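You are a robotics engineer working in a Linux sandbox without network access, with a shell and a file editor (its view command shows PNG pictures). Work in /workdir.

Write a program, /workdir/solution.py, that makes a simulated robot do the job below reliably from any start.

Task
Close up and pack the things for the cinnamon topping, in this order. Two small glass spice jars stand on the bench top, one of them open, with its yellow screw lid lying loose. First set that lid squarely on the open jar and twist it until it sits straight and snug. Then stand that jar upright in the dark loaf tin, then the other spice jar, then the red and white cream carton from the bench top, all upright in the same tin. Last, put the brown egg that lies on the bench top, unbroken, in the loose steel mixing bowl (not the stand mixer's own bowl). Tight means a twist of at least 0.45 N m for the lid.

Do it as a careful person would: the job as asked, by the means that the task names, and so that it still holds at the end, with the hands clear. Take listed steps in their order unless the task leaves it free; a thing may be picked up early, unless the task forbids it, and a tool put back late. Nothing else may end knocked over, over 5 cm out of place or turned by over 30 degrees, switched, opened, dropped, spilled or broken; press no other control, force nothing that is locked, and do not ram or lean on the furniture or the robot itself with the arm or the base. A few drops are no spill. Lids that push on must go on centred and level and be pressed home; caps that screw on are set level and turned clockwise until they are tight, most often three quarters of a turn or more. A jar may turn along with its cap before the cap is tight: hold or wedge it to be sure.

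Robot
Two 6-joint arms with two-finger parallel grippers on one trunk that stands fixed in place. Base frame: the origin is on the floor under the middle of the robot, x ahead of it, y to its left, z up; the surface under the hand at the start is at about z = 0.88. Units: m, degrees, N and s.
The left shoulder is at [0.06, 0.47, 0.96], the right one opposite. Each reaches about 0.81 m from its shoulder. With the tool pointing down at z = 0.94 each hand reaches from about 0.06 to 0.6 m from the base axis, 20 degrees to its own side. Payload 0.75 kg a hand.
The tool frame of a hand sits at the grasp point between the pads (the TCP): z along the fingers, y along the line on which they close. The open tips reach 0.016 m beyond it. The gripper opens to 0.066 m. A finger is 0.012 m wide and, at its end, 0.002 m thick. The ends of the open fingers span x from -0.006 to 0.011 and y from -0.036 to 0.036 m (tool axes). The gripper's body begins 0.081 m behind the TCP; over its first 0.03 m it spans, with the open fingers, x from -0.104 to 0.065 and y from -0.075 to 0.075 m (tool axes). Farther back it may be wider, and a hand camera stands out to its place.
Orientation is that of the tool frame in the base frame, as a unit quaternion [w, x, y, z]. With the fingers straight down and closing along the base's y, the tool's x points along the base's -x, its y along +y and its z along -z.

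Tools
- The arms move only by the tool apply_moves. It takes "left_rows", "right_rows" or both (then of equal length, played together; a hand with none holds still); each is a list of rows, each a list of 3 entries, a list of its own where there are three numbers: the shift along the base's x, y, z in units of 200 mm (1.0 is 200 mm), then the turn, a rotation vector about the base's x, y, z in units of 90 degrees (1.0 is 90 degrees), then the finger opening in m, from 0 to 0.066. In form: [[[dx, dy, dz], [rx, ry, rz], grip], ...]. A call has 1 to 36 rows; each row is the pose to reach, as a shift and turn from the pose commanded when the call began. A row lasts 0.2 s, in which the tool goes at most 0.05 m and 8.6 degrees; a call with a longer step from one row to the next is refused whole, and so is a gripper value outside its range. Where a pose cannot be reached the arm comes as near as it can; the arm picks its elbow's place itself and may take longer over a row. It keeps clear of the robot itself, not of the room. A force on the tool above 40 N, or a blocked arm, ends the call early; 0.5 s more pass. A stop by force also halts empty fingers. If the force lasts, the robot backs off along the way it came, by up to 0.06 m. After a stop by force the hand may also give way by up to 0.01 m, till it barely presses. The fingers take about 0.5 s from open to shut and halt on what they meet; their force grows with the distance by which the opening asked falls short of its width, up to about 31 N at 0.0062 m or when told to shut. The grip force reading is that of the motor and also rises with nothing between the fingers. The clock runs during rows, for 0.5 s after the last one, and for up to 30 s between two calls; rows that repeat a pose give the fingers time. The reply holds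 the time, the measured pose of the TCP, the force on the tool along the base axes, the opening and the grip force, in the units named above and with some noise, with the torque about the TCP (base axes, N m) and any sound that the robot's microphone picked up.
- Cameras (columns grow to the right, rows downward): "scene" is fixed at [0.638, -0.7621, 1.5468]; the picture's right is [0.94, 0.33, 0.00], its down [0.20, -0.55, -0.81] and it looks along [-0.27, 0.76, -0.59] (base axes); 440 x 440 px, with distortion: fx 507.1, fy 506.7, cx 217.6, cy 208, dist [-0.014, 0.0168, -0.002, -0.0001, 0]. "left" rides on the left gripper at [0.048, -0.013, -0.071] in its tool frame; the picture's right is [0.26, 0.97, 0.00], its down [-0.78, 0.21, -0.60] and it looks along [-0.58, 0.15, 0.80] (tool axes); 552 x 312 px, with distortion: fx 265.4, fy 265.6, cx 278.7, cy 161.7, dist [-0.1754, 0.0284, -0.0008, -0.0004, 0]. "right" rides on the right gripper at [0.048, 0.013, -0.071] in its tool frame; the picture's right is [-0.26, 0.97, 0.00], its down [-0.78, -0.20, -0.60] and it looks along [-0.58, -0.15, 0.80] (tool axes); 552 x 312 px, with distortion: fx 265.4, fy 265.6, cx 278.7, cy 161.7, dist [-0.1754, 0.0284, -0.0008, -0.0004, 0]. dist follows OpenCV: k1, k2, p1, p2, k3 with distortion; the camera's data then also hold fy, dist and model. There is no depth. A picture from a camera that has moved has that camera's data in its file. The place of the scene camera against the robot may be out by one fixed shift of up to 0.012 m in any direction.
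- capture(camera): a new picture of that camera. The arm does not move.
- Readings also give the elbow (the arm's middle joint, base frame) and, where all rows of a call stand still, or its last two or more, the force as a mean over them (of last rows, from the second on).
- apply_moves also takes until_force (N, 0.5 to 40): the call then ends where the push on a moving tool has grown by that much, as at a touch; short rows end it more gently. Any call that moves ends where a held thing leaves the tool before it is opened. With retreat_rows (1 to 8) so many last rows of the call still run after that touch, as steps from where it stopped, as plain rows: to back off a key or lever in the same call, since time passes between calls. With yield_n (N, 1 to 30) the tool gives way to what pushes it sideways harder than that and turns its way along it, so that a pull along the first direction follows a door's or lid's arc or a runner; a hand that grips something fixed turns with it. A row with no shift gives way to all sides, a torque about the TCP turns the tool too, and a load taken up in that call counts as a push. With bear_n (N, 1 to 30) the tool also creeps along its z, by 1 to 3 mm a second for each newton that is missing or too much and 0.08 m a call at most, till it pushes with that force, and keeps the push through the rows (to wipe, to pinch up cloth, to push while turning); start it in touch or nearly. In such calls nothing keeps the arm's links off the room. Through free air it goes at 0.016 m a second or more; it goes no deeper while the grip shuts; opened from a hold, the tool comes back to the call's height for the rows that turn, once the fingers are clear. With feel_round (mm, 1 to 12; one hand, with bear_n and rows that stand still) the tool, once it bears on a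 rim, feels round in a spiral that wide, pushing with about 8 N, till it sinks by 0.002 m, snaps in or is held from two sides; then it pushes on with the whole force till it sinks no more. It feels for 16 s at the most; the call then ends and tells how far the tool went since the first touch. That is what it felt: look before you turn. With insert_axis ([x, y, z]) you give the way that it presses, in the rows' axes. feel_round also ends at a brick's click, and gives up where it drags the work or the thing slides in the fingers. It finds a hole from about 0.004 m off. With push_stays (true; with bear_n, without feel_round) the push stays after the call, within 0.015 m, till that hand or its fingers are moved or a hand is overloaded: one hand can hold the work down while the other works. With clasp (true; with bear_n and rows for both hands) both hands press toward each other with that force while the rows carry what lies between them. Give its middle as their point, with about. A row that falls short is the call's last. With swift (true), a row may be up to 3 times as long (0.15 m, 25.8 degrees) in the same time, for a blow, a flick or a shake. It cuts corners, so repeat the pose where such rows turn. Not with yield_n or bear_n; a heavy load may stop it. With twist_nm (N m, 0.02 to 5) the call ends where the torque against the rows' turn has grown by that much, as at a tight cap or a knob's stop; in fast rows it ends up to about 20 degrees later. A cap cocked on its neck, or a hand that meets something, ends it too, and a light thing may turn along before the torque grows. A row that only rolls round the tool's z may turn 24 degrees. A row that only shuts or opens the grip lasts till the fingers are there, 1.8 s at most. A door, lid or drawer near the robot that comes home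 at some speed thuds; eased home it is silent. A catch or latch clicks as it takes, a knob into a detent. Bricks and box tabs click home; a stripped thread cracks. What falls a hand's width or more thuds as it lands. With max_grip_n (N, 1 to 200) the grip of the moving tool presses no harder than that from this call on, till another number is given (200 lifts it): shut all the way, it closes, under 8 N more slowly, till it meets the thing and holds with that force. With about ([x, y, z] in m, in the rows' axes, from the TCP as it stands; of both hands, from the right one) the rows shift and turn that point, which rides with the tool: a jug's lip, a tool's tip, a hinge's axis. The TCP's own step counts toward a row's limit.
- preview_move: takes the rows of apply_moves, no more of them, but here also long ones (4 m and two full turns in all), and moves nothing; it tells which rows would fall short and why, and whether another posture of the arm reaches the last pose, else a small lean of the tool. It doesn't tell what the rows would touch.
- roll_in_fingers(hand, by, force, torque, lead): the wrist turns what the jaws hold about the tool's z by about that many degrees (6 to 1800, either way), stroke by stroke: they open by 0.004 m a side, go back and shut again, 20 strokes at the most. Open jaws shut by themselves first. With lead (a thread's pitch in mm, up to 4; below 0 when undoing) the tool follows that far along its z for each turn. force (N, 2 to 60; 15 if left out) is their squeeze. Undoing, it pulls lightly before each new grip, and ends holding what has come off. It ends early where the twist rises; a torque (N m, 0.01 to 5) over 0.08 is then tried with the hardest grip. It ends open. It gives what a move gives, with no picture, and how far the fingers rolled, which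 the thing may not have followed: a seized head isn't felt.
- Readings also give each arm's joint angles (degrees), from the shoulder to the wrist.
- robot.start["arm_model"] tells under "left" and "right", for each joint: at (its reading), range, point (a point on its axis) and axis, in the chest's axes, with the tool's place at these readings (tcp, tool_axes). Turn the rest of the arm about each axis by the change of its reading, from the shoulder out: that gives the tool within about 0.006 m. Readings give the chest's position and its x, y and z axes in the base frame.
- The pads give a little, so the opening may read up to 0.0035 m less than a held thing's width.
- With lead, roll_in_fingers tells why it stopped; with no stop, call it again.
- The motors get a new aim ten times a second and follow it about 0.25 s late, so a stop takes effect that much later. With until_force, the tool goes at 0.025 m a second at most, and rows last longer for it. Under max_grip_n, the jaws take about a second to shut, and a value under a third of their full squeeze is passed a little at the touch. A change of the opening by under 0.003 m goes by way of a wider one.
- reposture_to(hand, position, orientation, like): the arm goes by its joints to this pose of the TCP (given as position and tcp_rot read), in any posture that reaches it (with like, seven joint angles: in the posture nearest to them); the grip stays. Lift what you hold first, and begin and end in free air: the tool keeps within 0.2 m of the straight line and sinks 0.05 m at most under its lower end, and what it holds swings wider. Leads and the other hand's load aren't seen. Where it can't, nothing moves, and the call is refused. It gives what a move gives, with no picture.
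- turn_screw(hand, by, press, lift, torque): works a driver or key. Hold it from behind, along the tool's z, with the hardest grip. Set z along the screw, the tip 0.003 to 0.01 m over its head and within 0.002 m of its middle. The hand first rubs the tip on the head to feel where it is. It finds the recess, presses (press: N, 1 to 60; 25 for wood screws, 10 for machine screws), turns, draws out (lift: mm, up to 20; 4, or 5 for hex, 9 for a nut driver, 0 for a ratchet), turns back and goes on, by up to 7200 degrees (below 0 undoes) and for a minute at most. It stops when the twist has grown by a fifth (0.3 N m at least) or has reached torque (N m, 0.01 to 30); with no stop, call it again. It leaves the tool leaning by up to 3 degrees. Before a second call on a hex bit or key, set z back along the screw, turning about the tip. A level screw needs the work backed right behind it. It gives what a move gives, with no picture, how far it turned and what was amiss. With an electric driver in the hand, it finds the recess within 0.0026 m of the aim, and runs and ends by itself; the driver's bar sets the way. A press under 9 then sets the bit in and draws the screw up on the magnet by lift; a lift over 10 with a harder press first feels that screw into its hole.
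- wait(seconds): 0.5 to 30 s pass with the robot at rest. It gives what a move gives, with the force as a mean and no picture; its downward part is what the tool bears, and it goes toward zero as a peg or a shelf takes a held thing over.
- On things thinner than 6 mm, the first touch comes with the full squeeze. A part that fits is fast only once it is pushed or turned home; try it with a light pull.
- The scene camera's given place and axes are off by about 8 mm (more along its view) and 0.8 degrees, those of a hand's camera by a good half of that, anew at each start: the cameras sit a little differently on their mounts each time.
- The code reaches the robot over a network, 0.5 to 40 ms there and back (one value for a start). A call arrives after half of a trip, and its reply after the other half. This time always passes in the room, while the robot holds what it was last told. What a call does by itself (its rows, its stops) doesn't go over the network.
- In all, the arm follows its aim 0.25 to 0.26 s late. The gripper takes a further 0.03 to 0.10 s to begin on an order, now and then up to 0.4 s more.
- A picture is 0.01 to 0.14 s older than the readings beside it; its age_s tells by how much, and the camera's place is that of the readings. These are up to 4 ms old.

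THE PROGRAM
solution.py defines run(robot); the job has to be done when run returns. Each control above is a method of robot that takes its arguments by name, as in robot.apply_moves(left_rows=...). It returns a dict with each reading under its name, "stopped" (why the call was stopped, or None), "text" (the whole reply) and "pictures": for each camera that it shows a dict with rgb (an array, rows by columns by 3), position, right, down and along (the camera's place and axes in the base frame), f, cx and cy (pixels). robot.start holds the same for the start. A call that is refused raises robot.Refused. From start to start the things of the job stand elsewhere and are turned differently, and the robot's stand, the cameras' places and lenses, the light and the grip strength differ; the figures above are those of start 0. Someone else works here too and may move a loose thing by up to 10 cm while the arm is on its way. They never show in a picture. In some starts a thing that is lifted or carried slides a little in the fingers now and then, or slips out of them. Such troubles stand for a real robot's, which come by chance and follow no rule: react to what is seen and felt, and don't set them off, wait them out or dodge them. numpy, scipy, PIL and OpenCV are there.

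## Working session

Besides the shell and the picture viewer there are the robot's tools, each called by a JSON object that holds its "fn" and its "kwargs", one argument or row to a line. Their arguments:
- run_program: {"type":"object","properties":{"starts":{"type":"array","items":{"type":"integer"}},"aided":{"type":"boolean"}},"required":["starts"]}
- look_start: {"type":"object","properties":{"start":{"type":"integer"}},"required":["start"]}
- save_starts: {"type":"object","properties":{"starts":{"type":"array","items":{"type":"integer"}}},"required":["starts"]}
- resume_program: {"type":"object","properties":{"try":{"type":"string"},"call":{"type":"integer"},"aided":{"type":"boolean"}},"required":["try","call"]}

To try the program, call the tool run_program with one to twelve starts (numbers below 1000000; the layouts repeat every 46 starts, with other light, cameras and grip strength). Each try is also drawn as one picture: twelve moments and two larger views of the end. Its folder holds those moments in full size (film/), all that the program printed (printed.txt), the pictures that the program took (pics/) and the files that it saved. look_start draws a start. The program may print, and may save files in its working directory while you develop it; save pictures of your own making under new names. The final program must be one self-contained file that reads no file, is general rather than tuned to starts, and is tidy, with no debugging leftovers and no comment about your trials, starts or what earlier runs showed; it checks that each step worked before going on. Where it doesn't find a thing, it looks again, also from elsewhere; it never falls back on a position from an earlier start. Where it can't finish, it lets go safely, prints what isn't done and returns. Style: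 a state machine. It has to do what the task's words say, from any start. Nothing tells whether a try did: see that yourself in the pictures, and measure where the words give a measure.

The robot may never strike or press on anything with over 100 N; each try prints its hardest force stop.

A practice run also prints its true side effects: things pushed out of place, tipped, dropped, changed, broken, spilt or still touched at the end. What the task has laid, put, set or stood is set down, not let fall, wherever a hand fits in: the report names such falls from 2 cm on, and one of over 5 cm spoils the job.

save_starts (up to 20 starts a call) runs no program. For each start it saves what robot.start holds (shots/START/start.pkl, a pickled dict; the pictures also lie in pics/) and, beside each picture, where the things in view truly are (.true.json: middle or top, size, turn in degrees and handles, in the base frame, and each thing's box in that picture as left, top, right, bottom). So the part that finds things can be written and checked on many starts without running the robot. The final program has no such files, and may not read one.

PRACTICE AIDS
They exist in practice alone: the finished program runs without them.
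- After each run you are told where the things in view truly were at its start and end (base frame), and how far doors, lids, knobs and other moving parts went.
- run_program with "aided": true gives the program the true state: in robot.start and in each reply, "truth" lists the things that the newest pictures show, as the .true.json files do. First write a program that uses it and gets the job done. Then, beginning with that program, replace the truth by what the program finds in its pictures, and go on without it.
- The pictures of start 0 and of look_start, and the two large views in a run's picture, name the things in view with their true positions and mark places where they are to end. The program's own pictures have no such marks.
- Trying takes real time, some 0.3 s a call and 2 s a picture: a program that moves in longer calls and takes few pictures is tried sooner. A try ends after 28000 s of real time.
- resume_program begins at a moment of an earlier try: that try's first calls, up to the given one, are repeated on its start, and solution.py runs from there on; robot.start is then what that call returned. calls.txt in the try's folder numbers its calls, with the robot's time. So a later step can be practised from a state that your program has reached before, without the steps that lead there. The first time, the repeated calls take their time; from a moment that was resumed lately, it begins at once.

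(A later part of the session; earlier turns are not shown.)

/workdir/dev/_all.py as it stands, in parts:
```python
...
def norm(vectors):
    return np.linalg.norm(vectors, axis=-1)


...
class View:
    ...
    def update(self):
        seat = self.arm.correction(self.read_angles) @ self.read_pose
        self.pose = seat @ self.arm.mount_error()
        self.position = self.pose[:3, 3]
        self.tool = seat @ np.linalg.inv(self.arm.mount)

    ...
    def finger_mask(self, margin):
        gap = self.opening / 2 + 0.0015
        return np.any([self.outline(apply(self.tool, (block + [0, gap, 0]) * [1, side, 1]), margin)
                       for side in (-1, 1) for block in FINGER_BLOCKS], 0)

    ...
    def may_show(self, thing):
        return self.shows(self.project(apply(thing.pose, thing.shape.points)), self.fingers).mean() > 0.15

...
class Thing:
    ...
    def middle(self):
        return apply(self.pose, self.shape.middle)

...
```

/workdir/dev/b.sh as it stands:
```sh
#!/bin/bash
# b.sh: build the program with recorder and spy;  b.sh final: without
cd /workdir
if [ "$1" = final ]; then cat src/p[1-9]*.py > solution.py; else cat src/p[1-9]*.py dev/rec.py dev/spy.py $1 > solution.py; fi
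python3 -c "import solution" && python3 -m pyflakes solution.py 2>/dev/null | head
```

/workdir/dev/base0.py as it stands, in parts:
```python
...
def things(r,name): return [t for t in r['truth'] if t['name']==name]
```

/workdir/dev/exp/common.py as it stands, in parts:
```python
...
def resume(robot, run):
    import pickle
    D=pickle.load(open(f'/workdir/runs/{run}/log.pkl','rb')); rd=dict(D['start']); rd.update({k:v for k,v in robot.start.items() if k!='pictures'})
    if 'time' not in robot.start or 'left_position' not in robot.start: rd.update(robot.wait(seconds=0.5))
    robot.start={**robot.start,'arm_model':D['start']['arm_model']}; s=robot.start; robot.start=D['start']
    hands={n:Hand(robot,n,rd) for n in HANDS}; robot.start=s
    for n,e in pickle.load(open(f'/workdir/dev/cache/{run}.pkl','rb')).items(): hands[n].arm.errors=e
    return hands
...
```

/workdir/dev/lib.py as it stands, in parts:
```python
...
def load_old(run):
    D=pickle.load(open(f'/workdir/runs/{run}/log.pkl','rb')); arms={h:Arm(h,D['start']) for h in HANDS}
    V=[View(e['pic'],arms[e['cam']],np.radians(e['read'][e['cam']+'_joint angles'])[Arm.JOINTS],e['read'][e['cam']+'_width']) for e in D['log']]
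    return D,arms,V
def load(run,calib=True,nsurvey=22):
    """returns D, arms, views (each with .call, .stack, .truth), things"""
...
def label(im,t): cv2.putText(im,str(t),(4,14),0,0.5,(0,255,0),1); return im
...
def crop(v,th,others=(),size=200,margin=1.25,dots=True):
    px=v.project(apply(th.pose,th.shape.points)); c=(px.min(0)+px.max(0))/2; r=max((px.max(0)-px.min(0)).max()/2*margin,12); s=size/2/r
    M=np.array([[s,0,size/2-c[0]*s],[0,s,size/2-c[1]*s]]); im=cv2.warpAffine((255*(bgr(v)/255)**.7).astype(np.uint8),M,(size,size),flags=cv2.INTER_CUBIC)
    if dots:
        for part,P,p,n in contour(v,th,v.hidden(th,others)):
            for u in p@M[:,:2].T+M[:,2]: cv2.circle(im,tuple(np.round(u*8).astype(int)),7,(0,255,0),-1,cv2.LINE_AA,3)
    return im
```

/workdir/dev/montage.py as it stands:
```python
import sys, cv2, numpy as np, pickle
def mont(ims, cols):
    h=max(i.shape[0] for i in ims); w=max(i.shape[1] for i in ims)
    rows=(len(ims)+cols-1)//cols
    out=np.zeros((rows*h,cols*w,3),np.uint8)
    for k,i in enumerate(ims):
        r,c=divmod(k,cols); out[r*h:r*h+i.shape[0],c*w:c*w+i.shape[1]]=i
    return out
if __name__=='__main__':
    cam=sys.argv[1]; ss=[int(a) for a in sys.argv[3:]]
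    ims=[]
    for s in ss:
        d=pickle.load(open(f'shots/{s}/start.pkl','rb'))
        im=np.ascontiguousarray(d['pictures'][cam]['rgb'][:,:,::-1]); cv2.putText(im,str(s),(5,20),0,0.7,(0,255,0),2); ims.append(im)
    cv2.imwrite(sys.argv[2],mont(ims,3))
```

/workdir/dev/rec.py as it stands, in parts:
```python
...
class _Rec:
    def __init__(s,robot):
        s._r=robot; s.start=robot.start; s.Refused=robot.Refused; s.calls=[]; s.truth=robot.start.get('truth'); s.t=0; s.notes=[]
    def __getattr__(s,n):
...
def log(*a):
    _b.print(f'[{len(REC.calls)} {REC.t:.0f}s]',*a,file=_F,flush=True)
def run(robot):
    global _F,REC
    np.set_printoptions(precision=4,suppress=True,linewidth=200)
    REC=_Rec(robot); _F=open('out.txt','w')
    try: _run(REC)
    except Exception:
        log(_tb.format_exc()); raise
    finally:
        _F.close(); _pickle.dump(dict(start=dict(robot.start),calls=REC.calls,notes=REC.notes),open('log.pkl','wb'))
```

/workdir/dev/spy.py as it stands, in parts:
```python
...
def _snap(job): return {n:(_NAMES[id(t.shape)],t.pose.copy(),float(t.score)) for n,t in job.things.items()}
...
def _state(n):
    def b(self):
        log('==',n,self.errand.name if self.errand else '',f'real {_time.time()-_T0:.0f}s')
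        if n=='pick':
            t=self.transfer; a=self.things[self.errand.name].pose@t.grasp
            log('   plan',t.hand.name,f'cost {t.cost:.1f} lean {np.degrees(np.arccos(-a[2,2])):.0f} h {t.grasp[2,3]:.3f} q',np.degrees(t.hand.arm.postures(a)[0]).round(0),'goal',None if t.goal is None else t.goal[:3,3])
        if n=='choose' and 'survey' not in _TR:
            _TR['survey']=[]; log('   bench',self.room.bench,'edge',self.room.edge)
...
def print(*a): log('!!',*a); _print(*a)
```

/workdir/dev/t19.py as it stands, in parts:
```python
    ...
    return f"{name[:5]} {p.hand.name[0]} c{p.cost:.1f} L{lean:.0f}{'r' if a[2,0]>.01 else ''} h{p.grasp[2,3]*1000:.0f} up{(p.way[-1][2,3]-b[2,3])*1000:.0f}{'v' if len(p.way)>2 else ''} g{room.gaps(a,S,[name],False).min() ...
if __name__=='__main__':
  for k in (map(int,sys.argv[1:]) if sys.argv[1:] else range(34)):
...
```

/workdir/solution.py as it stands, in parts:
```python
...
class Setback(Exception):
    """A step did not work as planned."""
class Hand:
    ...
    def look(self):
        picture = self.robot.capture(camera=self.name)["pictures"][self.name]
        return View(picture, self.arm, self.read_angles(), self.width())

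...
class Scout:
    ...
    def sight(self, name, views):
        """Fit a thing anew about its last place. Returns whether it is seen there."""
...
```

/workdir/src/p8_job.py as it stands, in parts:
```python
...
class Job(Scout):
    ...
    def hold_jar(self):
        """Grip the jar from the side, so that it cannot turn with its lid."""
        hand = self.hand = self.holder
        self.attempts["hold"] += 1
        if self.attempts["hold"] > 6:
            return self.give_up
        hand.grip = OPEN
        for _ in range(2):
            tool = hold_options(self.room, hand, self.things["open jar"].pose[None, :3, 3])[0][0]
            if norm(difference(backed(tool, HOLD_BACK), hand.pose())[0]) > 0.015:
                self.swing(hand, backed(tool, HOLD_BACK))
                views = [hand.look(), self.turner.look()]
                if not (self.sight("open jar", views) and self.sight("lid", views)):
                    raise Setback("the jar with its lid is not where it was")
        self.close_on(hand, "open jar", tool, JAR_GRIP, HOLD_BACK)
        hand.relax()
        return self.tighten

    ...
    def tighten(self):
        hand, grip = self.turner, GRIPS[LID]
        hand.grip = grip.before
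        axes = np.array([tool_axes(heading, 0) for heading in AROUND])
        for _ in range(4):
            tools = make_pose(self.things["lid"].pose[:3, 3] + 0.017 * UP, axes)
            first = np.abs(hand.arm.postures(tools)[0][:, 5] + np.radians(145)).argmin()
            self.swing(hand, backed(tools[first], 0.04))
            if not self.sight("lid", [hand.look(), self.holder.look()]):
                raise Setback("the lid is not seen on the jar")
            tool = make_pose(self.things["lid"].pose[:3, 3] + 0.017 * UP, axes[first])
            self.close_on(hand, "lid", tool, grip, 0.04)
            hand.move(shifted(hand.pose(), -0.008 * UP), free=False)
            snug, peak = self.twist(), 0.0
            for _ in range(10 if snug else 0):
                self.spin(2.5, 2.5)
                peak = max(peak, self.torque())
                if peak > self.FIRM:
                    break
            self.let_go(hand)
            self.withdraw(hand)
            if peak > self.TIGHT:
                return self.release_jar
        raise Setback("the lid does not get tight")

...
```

{"fn": "run_program", "kwargs": {
  "starts": [2],
  "aided": true
}}

```text
start 2: the program ran to its end; ended at 197 s after 101 calls; force stops 0; side effects: none; picture: runs/017_start2/film.png
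truly, at the start (base frame, m): spice jar middle [0.386, -0.049, 0.93], turned -70.0 degrees; tin top [0.417, 0.143, 0.884], turned -95.0 degrees; spice jar middle [0.294, 0.373, 0.93], turned -116.0 degrees; single cream carton middle [0.402, 0.339, 0.946], turned -178.0 degrees; egg middle [0.421, -0.27, 0.899], turned 144.0 degrees; lid middle [0.402, 0.339, 1.011], turned -178.0 degrees; lid middle [0.294, 0.373, 0.974], turned -116.0 degrees; loaf tin middle [0.417, 0.143, 0.915], turned -95.0 degrees; baking tray middle [0.384, -0.653, 0.893], turned -82.0 degrees; stiff baking liner middle [0.384, -0.653, 0.882], turned -82.0 degrees; lid middle [0.31, -0.02, 0.889], turned -90.0 degrees; raw bun middle [0.616, 0.18, 0.902]; raw dough twist middle [0.403, -0.778, 0.894]; raw bun middle [0.62, 0.365, 0.905]; small baking tray middle [0.645, 0.27, 0.893], turned -92.0 degrees
truly, at the end (base frame, m): spice jar middle [0.287, -0.12, 0.93], turned -71.0 degrees; spice jar middle [0.294, 0.373, 0.93], turned -116.0 degrees; single cream carton middle [0.402, 0.339, 0.946], turned -178.0 degrees; egg middle [0.421, -0.27, 0.899], turned 144.0 degrees; lid middle [0.287, -0.12, 0.977], turned -89.0 degrees; loaf tin middle [0.417, 0.143, 0.915], turned -95.0 degrees; top steel cabinet drawer middle [0.514, 0.045, 0.745], slid to 0.0 (shut 0.0, open 0.475); steel mixing bowl middle [0.623, -0.192, 0.927], turned -50.0 degrees; baking tray middle [0.384, -0.653, 0.893], turned -82.0 degrees; stiff baking liner middle [0.384, -0.653, 0.882], turned -82.0 degrees; second steel cabinet drawer middle [0.514, 0.045, 0.609], slid to 0.0 (shut 0.0, open 0.475)
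truly, parts that move: top steel cabinet drawer slides from 0 (shut) to 475 (open) mm: 0 at the start, 0 to 0 on the way, 0 at the end; second steel cabinet drawer slides from 0 (shut) to 475 (open) mm: 0 at the start, 0 to 0 on the way, 0 at the end
Setback in hold_jar: the jar with its lid is not where it was
Not done: screw the lid on tight; stand the open jar in the tin; stand the other jar in the tin; stand the carton in the tin; put the egg in the bowl
```

```bash
cd /workdir && cat runs/017_start2/out.txt | cut -c1-220
```

```text
[0 0s] == survey  real 0s
[47 98s]    find tin 22 [0.4159 0.1474 0.8818] tilt0 s0.79
[47 98s]    find bowl 22 [ 0.6269 -0.1858  0.8809] tilt0 s0.73
[47 98s]    find carton 22 [0.3979 0.3427 0.8807] tilt0 s0.80
[47 98s]    find other jar 22 [0.2892 0.3761 0.8818] tilt0 s0.68
[47 98s]    find lid 22 [ 0.3095 -0.0164  0.8814] tilt0 s0.76
[47 98s]    find open jar 22 [ 0.3876 -0.0452  0.8809] tilt0 s0.75
[47 98s]    find egg 22 [ 0.4249 -0.2656  0.8805] tilt0 s0.72
[47 98s] == choose  real 182s
[47 98s]    bench 0.8814051585710997 edge 0.249
[47 98s] == pick open jar real 183s
[47 98s]    plan right cost 4.2 lean 15 h 0.055 q [52. 28. 75.  2. 62. -9.] goal [ 0.285  -0.12    0.8814]
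[49 121s]    sight open jar [49] d [0.7 0.7 0. ] [ 0.3883 -0.0445  0.8814] tilt0 s0.70 
[51 124s]       r [ 0.3875 -0.045   0.9355] err [-0.8 -0.5 -0.9] 0.3 F [4. 3. 6.] w 0.0629  
[52 126s]       grip r 0.0 w 0.0418 31.1 [ 0.3874 -0.0448  0.9353] 
[53 127s]       r [ 0.3868 -0.046   0.9453] err [-0.8 -0.8 -7.1] 0.7 F [ -2.  -3. -11.] w 0.0418  
[53 127s] == carry open jar real 224s
[54 127s]       truth spice jar [0.385, -0.05, 0.94] -71.0 1
[55 127s]    load open jar [54, 55] w 0.0418 slid(tool) [ 0.4 -0.   0.2] [ 0.  -0.4  0. ] [ 0.3865 -0.0455  0.8911] tilt1 s0.76 
[55 127s]    sight tin [54, 55] d [-0.6 -0.5  0. ] [0.4153 0.1469 0.8814] tilt0 s0.65 
[55 127s]    sight carton [54, 55] d [-0.9  0.8  0. ] [0.397  0.3434 0.8814] tilt0 s0.75 
[55 127s]    sight lid [54, 55] d [ 2.5 -0.7  0. ] [ 0.3119 -0.0171  0.8814] tilt0 s0.48 
[56 130s]       r [ 0.2868 -0.1175  0.9565] err [2.  2.9 4.7] 0.4 F [10. 15.  0.] w 0.0418  
[57 130s]       truth spice jar [0.284, -0.121, 0.951] -71.0 0
[58 130s]    load open jar [57, 58] w 0.0418 slid(tool) [0.4 0.3 0.2] [ 0.  -0.2 -0. ] [ 0.2869 -0.1169  0.902 ] tilt1 s0.77 
[58 130s]    sight tin [57, 58] d [0.4 0.1 0. ] [0.4157 0.147  0.8814] tilt0 s0.66 
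[58 130s]    sight carton [57, 58] d [-0.1  0.2  0. ] [0.397  0.3436 0.8814] tilt0 s0.75 
[58 130s] == set_down open jar real 237s
[59 132s]       r [ 0.2854 -0.1202  0.9561] err [ 0.1 -0.  -0.3] 0.3 F [ 8. 14. -2.] w 0.0418  
[60 133s]       r [ 0.2849 -0.1215  0.9532] err [-0.4 -1.3  1.4] 0.2 F [2. 4. 7.] w 0.0418  
[61 135s]       r [ 0.2867 -0.119   0.936 ] err [1.4 1.1 3.2] 0.6 F [ 2.  3. 12.] w 0.0418 press 
[62 136s]       r [ 0.2875 -0.1178  0.9359] err [2.2 2.4 8. ] 1.3 F [ 5.  9. 18.] w 0.0414 press 
[64 138s]       grip r 0.054 w 0.0536 0.0 [ 0.288  -0.1183  0.9359] 
[65 140s]       r [ 0.2873 -0.1193  1.009 ] err [-0.8 -1.  -1.8] 0.5 F [ -0.  -0. -10.] w 0.0536  
[65 140s] == review open jar real 256s
[66 140s]       truth spice jar [0.285, -0.121, 0.93] -71.0 0
[67 142s]       l [0.2699 0.3807 1.1708] err [-0.2  0.7  0.9] 0.5 F [-5.  2. -6.] w 0.0659  
[69 146s]       r [ 0.2705 -0.3806  1.1711] err [ 0.4 -0.6  1.1] 0.5 F [9. 4. 9.] w 0.0536  
[70 146s]    sight tin [66, 68, 70] d [1.3 0.5 0. ] [0.4169 0.1475 0.8814] tilt0 s0.56 
[70 146s]    sight carton [66, 68, 70] d [ 0.  -0.4  0. ] [0.397  0.3433 0.8814] tilt0 s0.69 
[70 146s]    sight lid [66, 68, 70] d [-0.7  0.7  0. ] [ 0.3113 -0.0164  0.8814] tilt0 s0.52 
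[70 146s]    sight open jar [66, 68, 70] d [3.1 2.3 0. ] [ 0.2881 -0.1177  0.8814] tilt0 s0.66 
[70 146s]    sight egg [66, 68, 70] d [-1.  -0.9  0. ] [ 0.424  -0.2666  0.8826] tilt0 s0.58 
[70 146s] == choose open jar real 267s
[70 146s] == pick lid real 267s
[70 146s]    plan right cost 11.3 lean 0 h 0.022 q [61. 36. 66.  0. 78. 16.] goal [ 0.2881 -0.1177  0.9704]
[71 152s]       r [ 0.3106 -0.0128  0.9656] err [-0.7  3.5  2.2] 0.4 F [-10. -18.  -5.] w 0.0596  
[72 152s]    sight lid [72] d [0.  0.4 0. ] [ 0.3113 -0.016   0.8814] tilt0 s0.68 
[73 153s]       r [ 0.3136 -0.0163  0.9633] err [ 2.3 -0.3 -0.1] 0.1 F [12. 24.  4.] w 0.0596  
[74 154s]       r [ 0.3104 -0.0175  0.9617] err [-0.9 -1.6 -1.7] 0.4 F [14. 26.  4.] w 0.0596  
[75 156s]       r [ 0.3105 -0.0161  0.9078] err [-0.8 -0.1  4.4] 0.2 F [3. 6. 6.] w 0.0596  
[76 157s]       r [ 0.311  -0.0163  0.9023] err [-0.3 -0.3 -1.1] 0.1 F [2. 6. 7.] w 0.0596  
[77 159s]       grip r 0.0 w 0.0377 30.5 [ 0.3115 -0.0165  0.9019] 
[78 162s]       r [ 0.3113 -0.0177  1.0242] err [-0.  -1.3 -2.2] 0.2 F [-15. -26. -12.] w 0.0377  
[78 162s] == carry lid real 291s
[79 162s]       truth lid [0.31, -0.021, 1.011] -90.0 0
[80 162s]    load lid [79, 80] w 0.0377 slid(tool) [-0.4  0.1  1.3] [-0.   0.2 -0. ] [ 0.3117 -0.0173  1.0024] tilt0 s0.62 
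[80 162s]    sight tin [79, 80] d [-0.7 -0.7  0. ] [0.4162 0.1467 0.8814] tilt0 s0.58 
[80 162s]    sight carton [79, 80] d [-0.3  0.1  0. ] [0.3967 0.3434 0.8814] tilt0 s0.75 
[80 162s]    sight open jar [79, 80] d [0. 0. 0.] [ 0.2881 -0.1177  0.8814] tilt0 s0.00 NOT SEEN
[80 162s]    find open jar 2 NOT FOUND
[81 167s]       l [0.2291 0.0674 1.1617] err [-0.6  1.6  1.2] 0.4 F [-5. 14. -9.] w 0.0659  
[83 172s]       l [0.2695 0.3782 1.1679] err [-0.5 -1.9 -2.1] 0.7 F [ 9. -5.  7.] w 0.0659  
[83 172s]    sight open jar [82] d [-1.3 -1.6  0. ] [ 0.2867 -0.1192  0.8814] tilt0 s0.52 
[84 174s]       r [ 0.2875 -0.1185  1.0232] err [ 1.2  1.3 -1. ] 0.4 F [10. 17.  6.] w 0.0377  
[85 174s]       truth lid [0.285, -0.122, 1.01] -89.0 2
[86 174s]    load lid [85, 86] w 0.0377 slid(tool) [-0.6  0.3  0. ] [ 0.  -3.4  0. ] [ 0.2884 -0.117   1.0014] tilt3 s0.65 
[86 174s]    sight tin [85, 86] d [-0.1  0.4  0. ] [0.4161 0.1472 0.8814] tilt0 s0.57 
[86 174s]    sight carton [85, 86] d [ 0.4 -0.1  0. ] [0.3972 0.3433 0.8814] tilt0 s0.75 
[86 174s]    sight open jar [85, 86] d [1.3 1.8 0. ] [ 0.288  -0.1175  0.8814] tilt0 s0.66 
[86 174s]    sight egg [85, 86] d [0.  1.6 0. ] [ 0.424  -0.265   0.8826] tilt0 s0.53 
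[86 174s] == set_down lid real 325s
[87 176s]       r [ 0.2865 -0.1189  1.0235] err [-1.4 -0.7  0.3] 0.3 F [-10. -15.  -9.] w 0.0377  
[88 177s]       r [ 0.2876 -0.1182  1.0089] err [-0.4 -0.   0.6] 0.3 F [2. 4. 8.] w 0.0377  
[89 179s]       r [ 0.2885 -0.1172  0.9912] err [0.5 0.9 2. ] 0.4 F [ 4.  7. 15.] w 0.0377 press 
[90 180s]       r [ 0.2888 -0.1163  0.9911] err [0.9 1.9 6.8] 0.7 F [ 6. 11. 22.] w 0.0377 press 
[92 182s]       grip r 0.050499999999999996 w 0.0507 0.0 [ 0.289  -0.1159  0.9914] 
[93 184s]       r [ 0.2899 -0.1149  1.0631] err [ 0.8  1.  -3.3] 0.2 F [ -9. -16. -10.] w 0.0507  
[93 184s] == review lid real 344s
[94 184s]       truth lid [0.287, -0.12, 0.977] -89.0 0
[95 186s]       l [0.2702 0.3803 1.1712] err [0.2 0.3 1.2] 0.3 F [-6. -2. -9.] w 0.0659  
[97 190s]       r [ 0.2703 -0.3808  1.1742] err [ 0.3 -0.7  4.2] 0.4 F [ 8.  3. 12.] w 0.0507  
[98 190s]    sight tin [94, 96, 98] d [0.1 0.6 0. ] [0.4162 0.1478 0.8814] tilt0 s0.57 
[98 190s]    sight carton [94, 96, 98] d [-0.7  0.3  0. ] [0.3965 0.3435 0.8814] tilt0 s0.75 
[98 190s]    sight lid [94, 96, 98] d [0.7 1.4 0. ] [ 0.2888 -0.1161  0.9704] tilt0 s0.67 
[98 190s]    sight open jar [94, 96, 98] d [1.  1.1 0. ] [ 0.289  -0.1163  0.8814] tilt0 s0.72 
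[98 190s]    sight egg [94, 96, 98] d [ 0.  -1.1  0. ] [ 0.424  -0.2661  0.8826] tilt0 s0.67 
[98 190s] == choose lid real 354s
[98 190s] == hold_jar lid real 354s
[99 197s]       l [ 0.2295 -0.1031  0.9232] err [-1.4 -2.4 -0.2] 0.7 F [ 3. 12.  5.] w 0.0659  
[101 197s]    sight open jar [100, 101] d [0.4 0.5 0. ] [ 0.2894 -0.1159  0.8814] tilt0 s0.49 
[101 197s]    sight lid [100, 101] d [-0.6 -0.5  0. ] [ 0.2882 -0.1166  0.9704] tilt0 s0.35 NOT SEEN
[101 197s] !! Setback in hold_jar: the jar with its lid is not where it was
[101 197s] == recover lid real 366s
[101 197s] == give_up lid real 366s
[101 197s] !! Not done: screw the lid on tight; stand the open jar in the tin; stand the other jar in the tin; stand the carton in the tin; put the egg in the bowl
```

View /workdir/runs/017_start2/film.png

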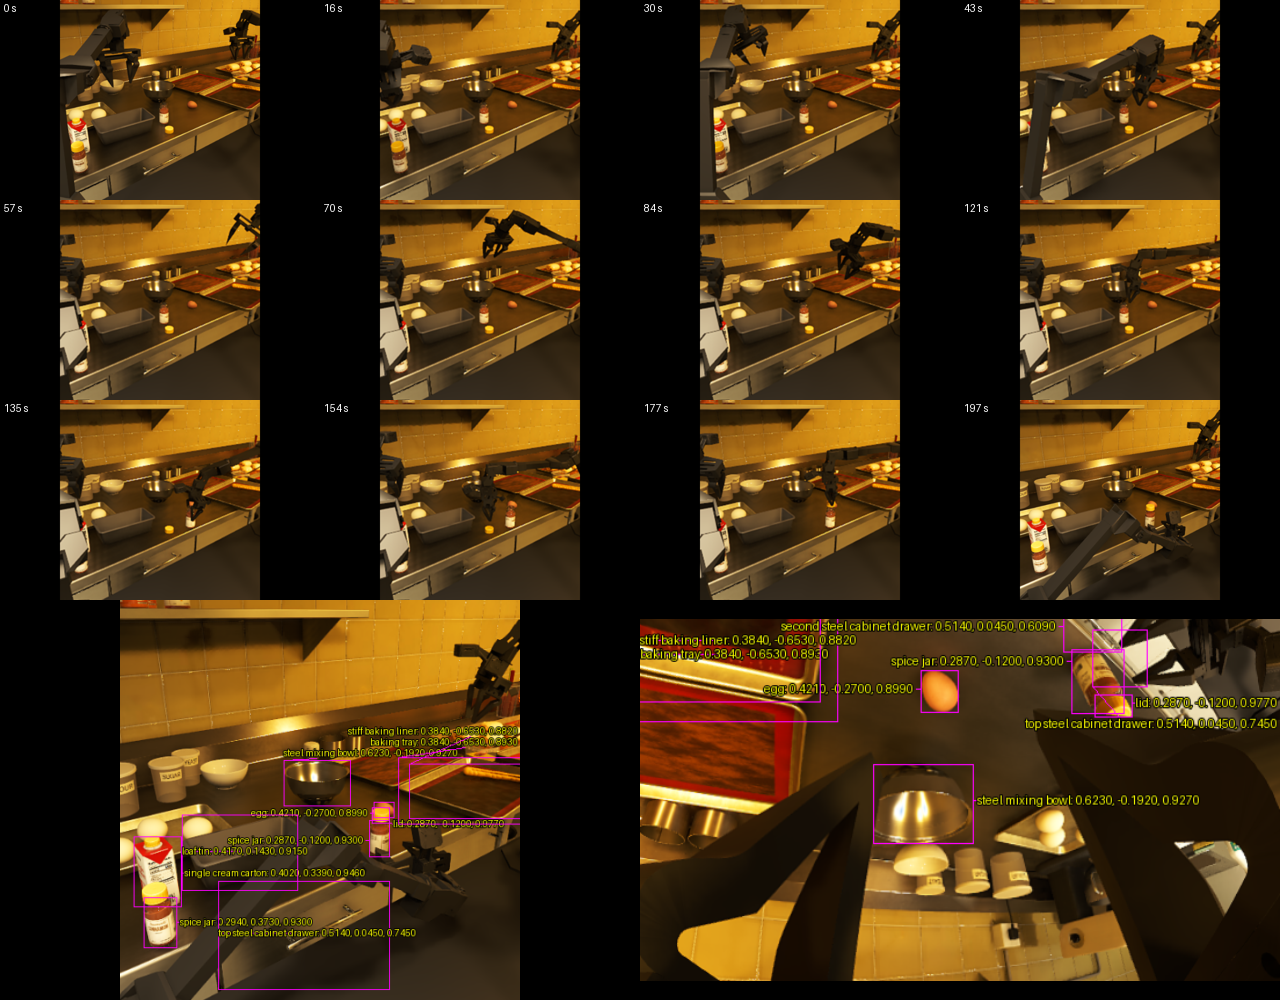

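```bash
cd /workdir && cat > dev/notes.py <<'EOF'
"""notes.py RUN [filter ...]: crops of the fits in a run. filter: name or call or lo-hi or 'low'"""
from lib import *
import _all
def open_run(run):
    run=glob.glob(f'/workdir/runs/{run}*')[0].split('/')[-1] if not os.path.exists(f'/workdir/runs/{run}') else run
    D,arms,V=load(run,calib=False)
    if D['notes']:
        for h,e in D['notes'][-1]['errors'].items(): arms[h].errors=e
        for v in V: v.update(); v.fingers=v.finger_mask(4)
    return D,arms,{v.call:v for v in V}
def things_of(n): return {k:Thing(getattr(_all,s),p.copy(),sc) for k,(s,p,sc) in n['things'].items()}
if __name__=='__main__':
    D,arms,V=open_run(sys.argv[1]); ims=[]; fl=sys.argv[2:]
    names=[f for f in fl if not f[0].isdigit() and f!='low']; rng=[tuple(map(int,(f+'-'+f).split('-')[:2])) for f in fl if f[0].isdigit()]
    for n in D['notes']:
        if names and n['name'].replace(' ','') not in names: continue
        if rng and not any(lo<=n['call']<=hi for lo,hi in rng): continue
        if 'low' in fl and n['score']>.45: continue
        T=things_of(n); th=Thing(getattr(_all,n['shape']),n['pose']); oth=[t for k,t in T.items() if k!=n['name']]
        vs=sorted([V[c] for c in n['views'] if V[c].may_show(th)],key=lambda v:norm(v.position-th.middle()))[:3]
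        for v in vs: ims.append(label(crop(v,th,oth,230,1.5),f"{n['call']}/{v.call}{v.arm.name[0]} {n['kind'][0]} {n['name']} {n['score']:.2f}"))
    print(len(ims)); cv2.imwrite('/workdir/m1.png',mont(ims[:35],7))
EOF
cd dev && python3 notes.py 017 55-101 lid openjar
```

```text
22
```

View /workdir/m1.png

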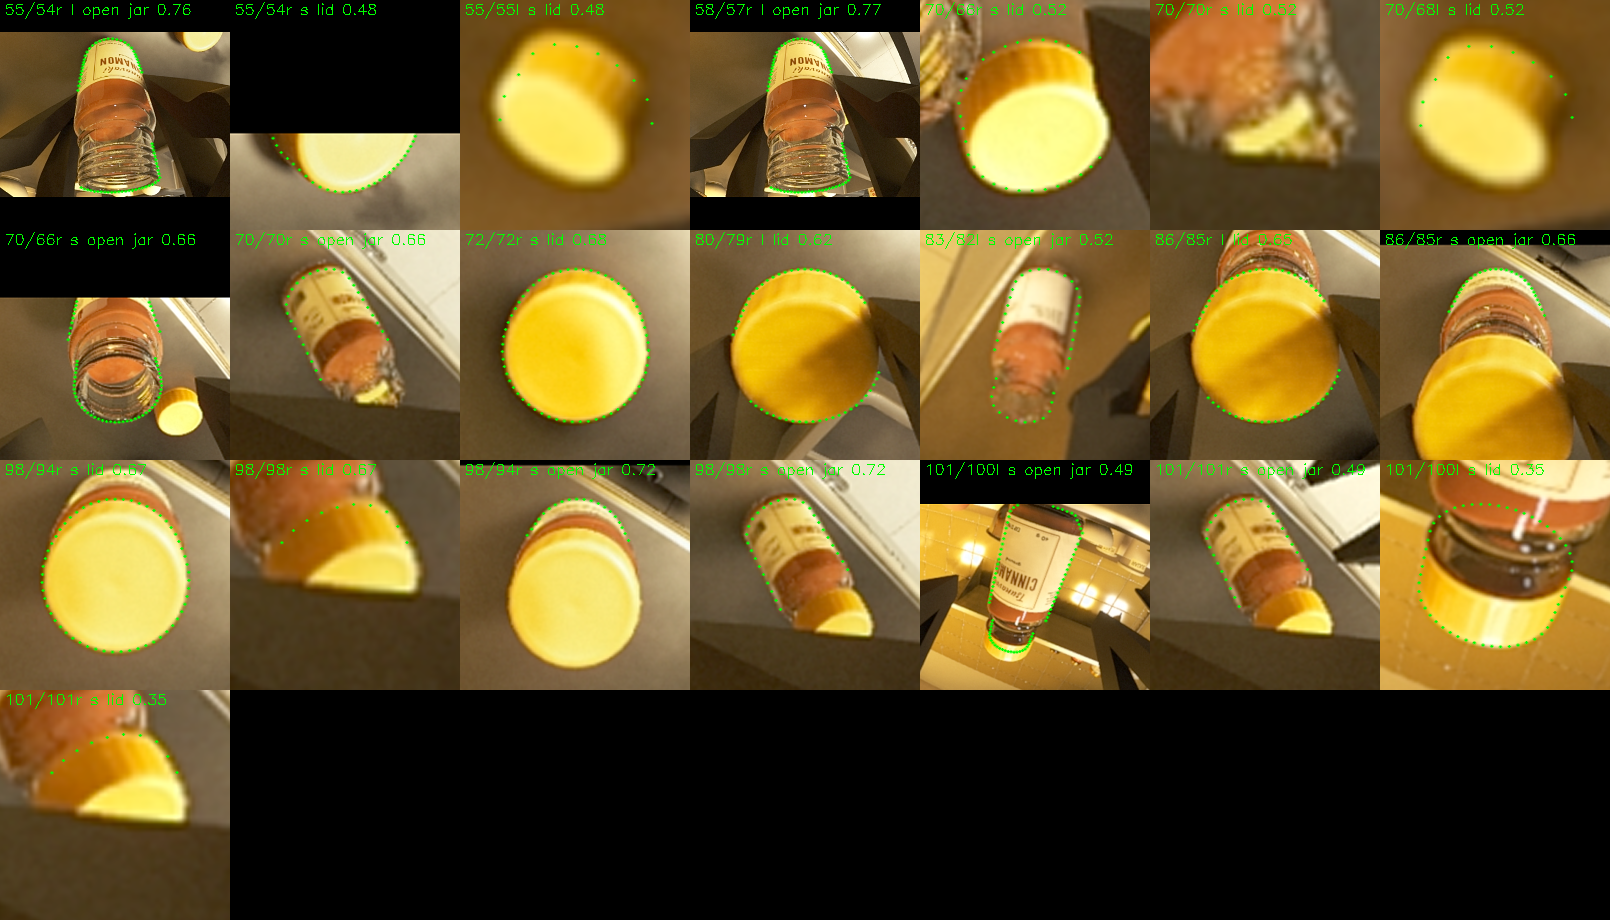

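```bash
cd /workdir && python3 - <<'EOF'
import re
p='src/p8_job.py'; s=open(p).read()
s=s.replace('''                views = [hand.look(), self.turner.look()]
                if not (self.sight("open jar", views) and self.sight("lid", views)):
                    raise Setback("the jar with its lid is not where it was")''','''                if not self.sight("open jar", [hand.look(), self.turner.look()]):
                    raise Setback("the jar is not where it was")''')
s=s.replace('''self.sight("lid", [hand.look(), self.holder.look()])''','''self.sight("lid", [hand.look()])''')
open(p,'w').write(s)
p='dev/spy.py'; s=open(p).read()
s=s.replace("""        if n=='choose' and 'survey' not in _TR:""","""        if n=='choose': REC.saves[len(REC.calls)]=_save(self)
        if n=='choose' and 'survey' not in _TR:""")
s+='''
def _save(job):
    simple={k:v for k,v in vars(job).items() if isinstance(v,(bool,int,float,type(None),np.ndarray,collections.Counter))}
    return _pickle.dumps(dict(simple=simple,things=_snap(job),room={k:v for k,v in vars(job.room).items() if k!='things'},readings={k:v for k,v in job.readings.items() if k.startswith(('left','right'))},
        hands=[dict(aim=h.aim,grip=h.grip,load=h.load,grasp=h.grasp) for h in job.hands],arms=[dict(vars(h.arm)) for h in job.hands]))
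_RESUME=None
_init=Job.__init__
def _init2(self,robot):
    if _RESUME:
        import base64,zlib
        S,start=_pickle.loads(zlib.decompress(base64.b64decode(_RESUME))); S=_pickle.loads(S); robot.start=start; robot.calls+=[('skip',{},{},[])]*_CALL
    _init(self,robot)
    if _RESUME:
        vars(self).update(S['simple']); vars(self.room).update(S['room']); self.readings.update(S['readings'])
        self.things.update({k:Thing(globals()[s],p,sc) for k,(s,p,sc) in S['things'].items()})
        for h,a,b in zip(self.hands,S['hands'],S['arms']): vars(h).update(a); vars(h.arm).update(b)
        self.survey=self.choose
Job.__init__=_init2
'''
open(p,'w').write(s)
p='dev/rec.py'; s=open(p).read()
s=s.replace("s.notes=[]","s.notes=[]; s.saves={}").replace("start=dict(robot.start),calls=REC.calls,notes=REC.notes","start=dict(REC.start),calls=REC.calls,notes=REC.notes,saves=REC.saves")
open(p,'w').write(s)
open('dev/resume.py','w').write('''"""resume.py RUN [CALL]: builds solution.py so that it goes on from that choose state"""
import sys,glob,pickle,base64,zlib,os
d=glob.glob(f'/workdir/runs/{sys.argv[1]}*')[0]; D=pickle.load(open(d+'/log.pkl','rb'))
if len(sys.argv)<3: print(d,sorted(D['saves'])); sys.exit()
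k=int(sys.argv[2]); start={a:b for a,b in D['start'].items() if a!='truth'}
start['pictures']={h:{a:b for a,b in p.items() if a!='rgb'} for h,p in start['pictures'].items()}
open('/workdir/dev/_res.py','w').write(f"_CALL={k}\\n_RESUME={base64.b64encode(zlib.compress(pickle.dumps((D['saves'][k],start))))!r}\\n")
os.system('/workdir/dev/b.sh dev/_res.py'); print(os.path.basename(d),k)
''')
EOF
dev/b.sh; tail -5 runs/017_start2/calls.txt | cut -c1-200; ls runs/017_start2
```

```text
97 190.0 s apply_moves
98 190.0 s capture
99 197.3 s apply_moves
100 197.3 s capture
101 197.3 s capture
calls.txt
film
film.png
log.pkl
out.txt
pics
printed.txt
solution.py
```

{"fn": "run_program", "kwargs": {
  "starts": [2,6],
  "aided": true
}}

```text
start 2: the program ran to its end; ended at 485 s after 244 calls; force stops 0; side effects: none; picture: runs/018_start2/film.png
truly, at the start (base frame, m): spice jar middle [0.386, -0.049, 0.93], turned -70.0 degrees; tin top [0.417, 0.143, 0.884], turned -95.0 degrees; spice jar middle [0.294, 0.373, 0.93], turned -116.0 degrees; single cream carton middle [0.402, 0.339, 0.946], turned -178.0 degrees; egg middle [0.421, -0.27, 0.899], turned 144.0 degrees; lid middle [0.402, 0.339, 1.011], turned -178.0 degrees; lid middle [0.294, 0.373, 0.974], turned -116.0 degrees; loaf tin middle [0.417, 0.143, 0.915], turned -95.0 degrees; baking tray middle [0.384, -0.653, 0.893], turned -82.0 degrees; stiff baking liner middle [0.384, -0.653, 0.882], turned -82.0 degrees; lid middle [0.31, -0.02, 0.889], turned -90.0 degrees; raw bun middle [0.616, 0.18, 0.902]; raw dough twist middle [0.403, -0.778, 0.894]; raw bun middle [0.62, 0.365, 0.905]; small baking tray middle [0.645, 0.27, 0.893], turned -92.0 degrees
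truly, at the end (base frame, m): spice jar middle [0.631, 0.074, 0.93], turned -3.0 degrees; spice jar middle [0.427, 0.134, 0.934], turned -109.0 degrees; single cream carton middle [0.402, 0.339, 0.946], turned -178.0 degrees; egg middle [0.421, -0.27, 0.899], turned 144.0 degrees; lid middle [0.427, 0.134, 0.978], turned -109.0 degrees; loaf tin middle [0.417, 0.143, 0.915], turned -95.0 degrees; baking tray middle [0.384, -0.653, 0.893], turned -82.0 degrees; stiff baking liner middle [0.384, -0.653, 0.882], turned -82.0 degrees; raw bun middle [0.62, 0.365, 0.905]
truly, parts that move: top steel cabinet drawer slides from 0 (shut) to 475 (open) mm: 0 at the start, 0 to 0 on the way, 0 at the end; second steel cabinet drawer slides from 0 (shut) to 475 (open) mm: 0 at the start, 0 to 0 on the way, 0 at the end; right bench fridge door turns from 0 (shut) to 105 (open) degrees: 0 at the start, 0 to 0 on the way, 0 at the end
Not done: stand the open jar in the tin; stand the carton in the tin; put the egg in the bowl

start 6: the program crashed; ended at 250 s after 123 calls; force stops 0; side effects: cinnamon is still touched; picture: runs/018_start6/film.png
truly, at the start (base frame, m): spice jar middle [0.273, -0.133, 0.93], turned 174.0 degrees; tin top [0.427, 0.105, 0.884], turned -93.0 degrees; spice jar middle [0.289, 0.227, 0.93], turned -7.0 degrees; single cream carton middle [0.402, 0.346, 0.946], turned -38.0 degrees; egg middle [0.268, -0.345, 0.899], turned -45.0 degrees; bowl top [0.638, -0.232, 0.884], turned 31.0 degrees; lid middle [0.289, 0.227, 0.974], turned -7.0 degrees; lid middle [0.31, -0.07, 0.889], turned -90.0 degrees; loaf tin middle [0.427, 0.105, 0.915], turned -93.0 degrees; lid middle [0.402, 0.346, 1.011], turned -38.0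 degrees; raw bun middle [0.616, 0.13, 0.902]
truly, at the end (base frame, m): spice jar middle [0.266, -0.123, 1.013], turned 166.0 degrees; tin top [0.427, 0.105, 0.884], turned -93.0 degrees; spice jar middle [0.289, 0.227, 0.93], turned -7.0 degrees; single cream carton middle [0.402, 0.346, 0.946], turned -38.0 degrees; egg middle [0.268, -0.345, 0.899], turned -45.0 degrees; bowl top [0.638, -0.232, 0.884], turned 31.0 degrees; lid middle [0.267, -0.123, 1.058], turned 78.0 degrees; loaf tin middle [0.427, 0.105, 0.915], turned -93.0 degrees; lid middle [0.289, 0.227, 0.974], turned -7.0 degrees; top steel cabinet drawer middle [0.514, -0.005, 0.745], slid to 0.0 (shut 0.0, open 0.475); steel mixing bowl middle [0.638, -0.232, 0.927], turned 31.0 degrees; baking tray middle [0.384, -0.703, 0.893], turned -82.0 degrees; stiff baking liner middle [0.384, -0.703, 0.882], turned -82.0 degrees
truly, parts that move: second steel cabinet drawer slides from 0 (shut) to 475 (open) mm: 0 at the start, 0 to 0 on the way, 0 at the end; top steel cabinet drawer slides from 0 (shut) to 475 (open) mm: 0 at the start, 0 to 0 on the way, 0 at the end
Traceback (most recent call last):
  File "solution.py", line 1587, in run
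    try: _run(REC)
         ~~~~^^^^^
  File "solution.py", line 1563, in run
    Job(robot).run()
    ~~~~~~~~~~~~~~^^
  File "solution.py", line 1246, in run
    state = state()
  File "solution.py", line 1618, in g
    r=f(self,*a,**k)
  File "solution.py", line 1405, in carry
    self.check_load()
    ~~~~~~~~~~~~~~~^^
  File "solution.py", line 1399, in check_load
    self.track(views, self.errand.destination)
    ~~~~~~~~~~^^^^^^^^^^^^^^^^^^^^^^^^^^^^^^^^
  File "solution.py", line 1206, in track
    self.search(name)
    ~~~~~~~~~~~^^^^^^
  File "solution.py", line 1198, in search
    if not (self.sight(name, views) or self.find(name, views) or self.find(name, views + self.tour(), False)):
                                       ~~~~~~~~~^^^^^^^^^^^^^
  File "solution.py", line 1618, in g
    r=f(self,*a,**k)
  File "solution.py", line 1188, in find
    found = [plan.find(shape, self.room.others(name), rest, 0.005) for rest in rests(shape)]
             ~~~~~~~~~^^^^^^^^^^^^^^^^^^^^^^^^^^^^^^^^^^^^^^^^^^^^
  File "solution.py", line 636, in find
    for group in self.guesses(shape, rest, count):
                 ~~~~~~~~~~~~^^^^^^^^^^^^^^^^^^^^
  File "solution.py", line 623, in guesses
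    votes = np.array([self.rim_match(edges, rim @ axes.T) for axes in turns])
                      ~~~~~~~~~~~~~~^^^^^^^^^^^^^^^^^^^^^
  File "solution.py", line 611, in rim_match
    return sum(cv2.filter2D(part.astype(np.float32), -1, pattern[..., k], borderType=cv2.BORDER_CONSTANT)
  File "solution.py", line 611, in <genexpr>
    return sum(cv2.filter2D(part.astype(np.float32), -1, pattern[..., k], borderType=cv2.BORDER_CONSTANT)
                            ^^^^^^^^^^^
AttributeError: 'float' object has no attribute 'astype'
```

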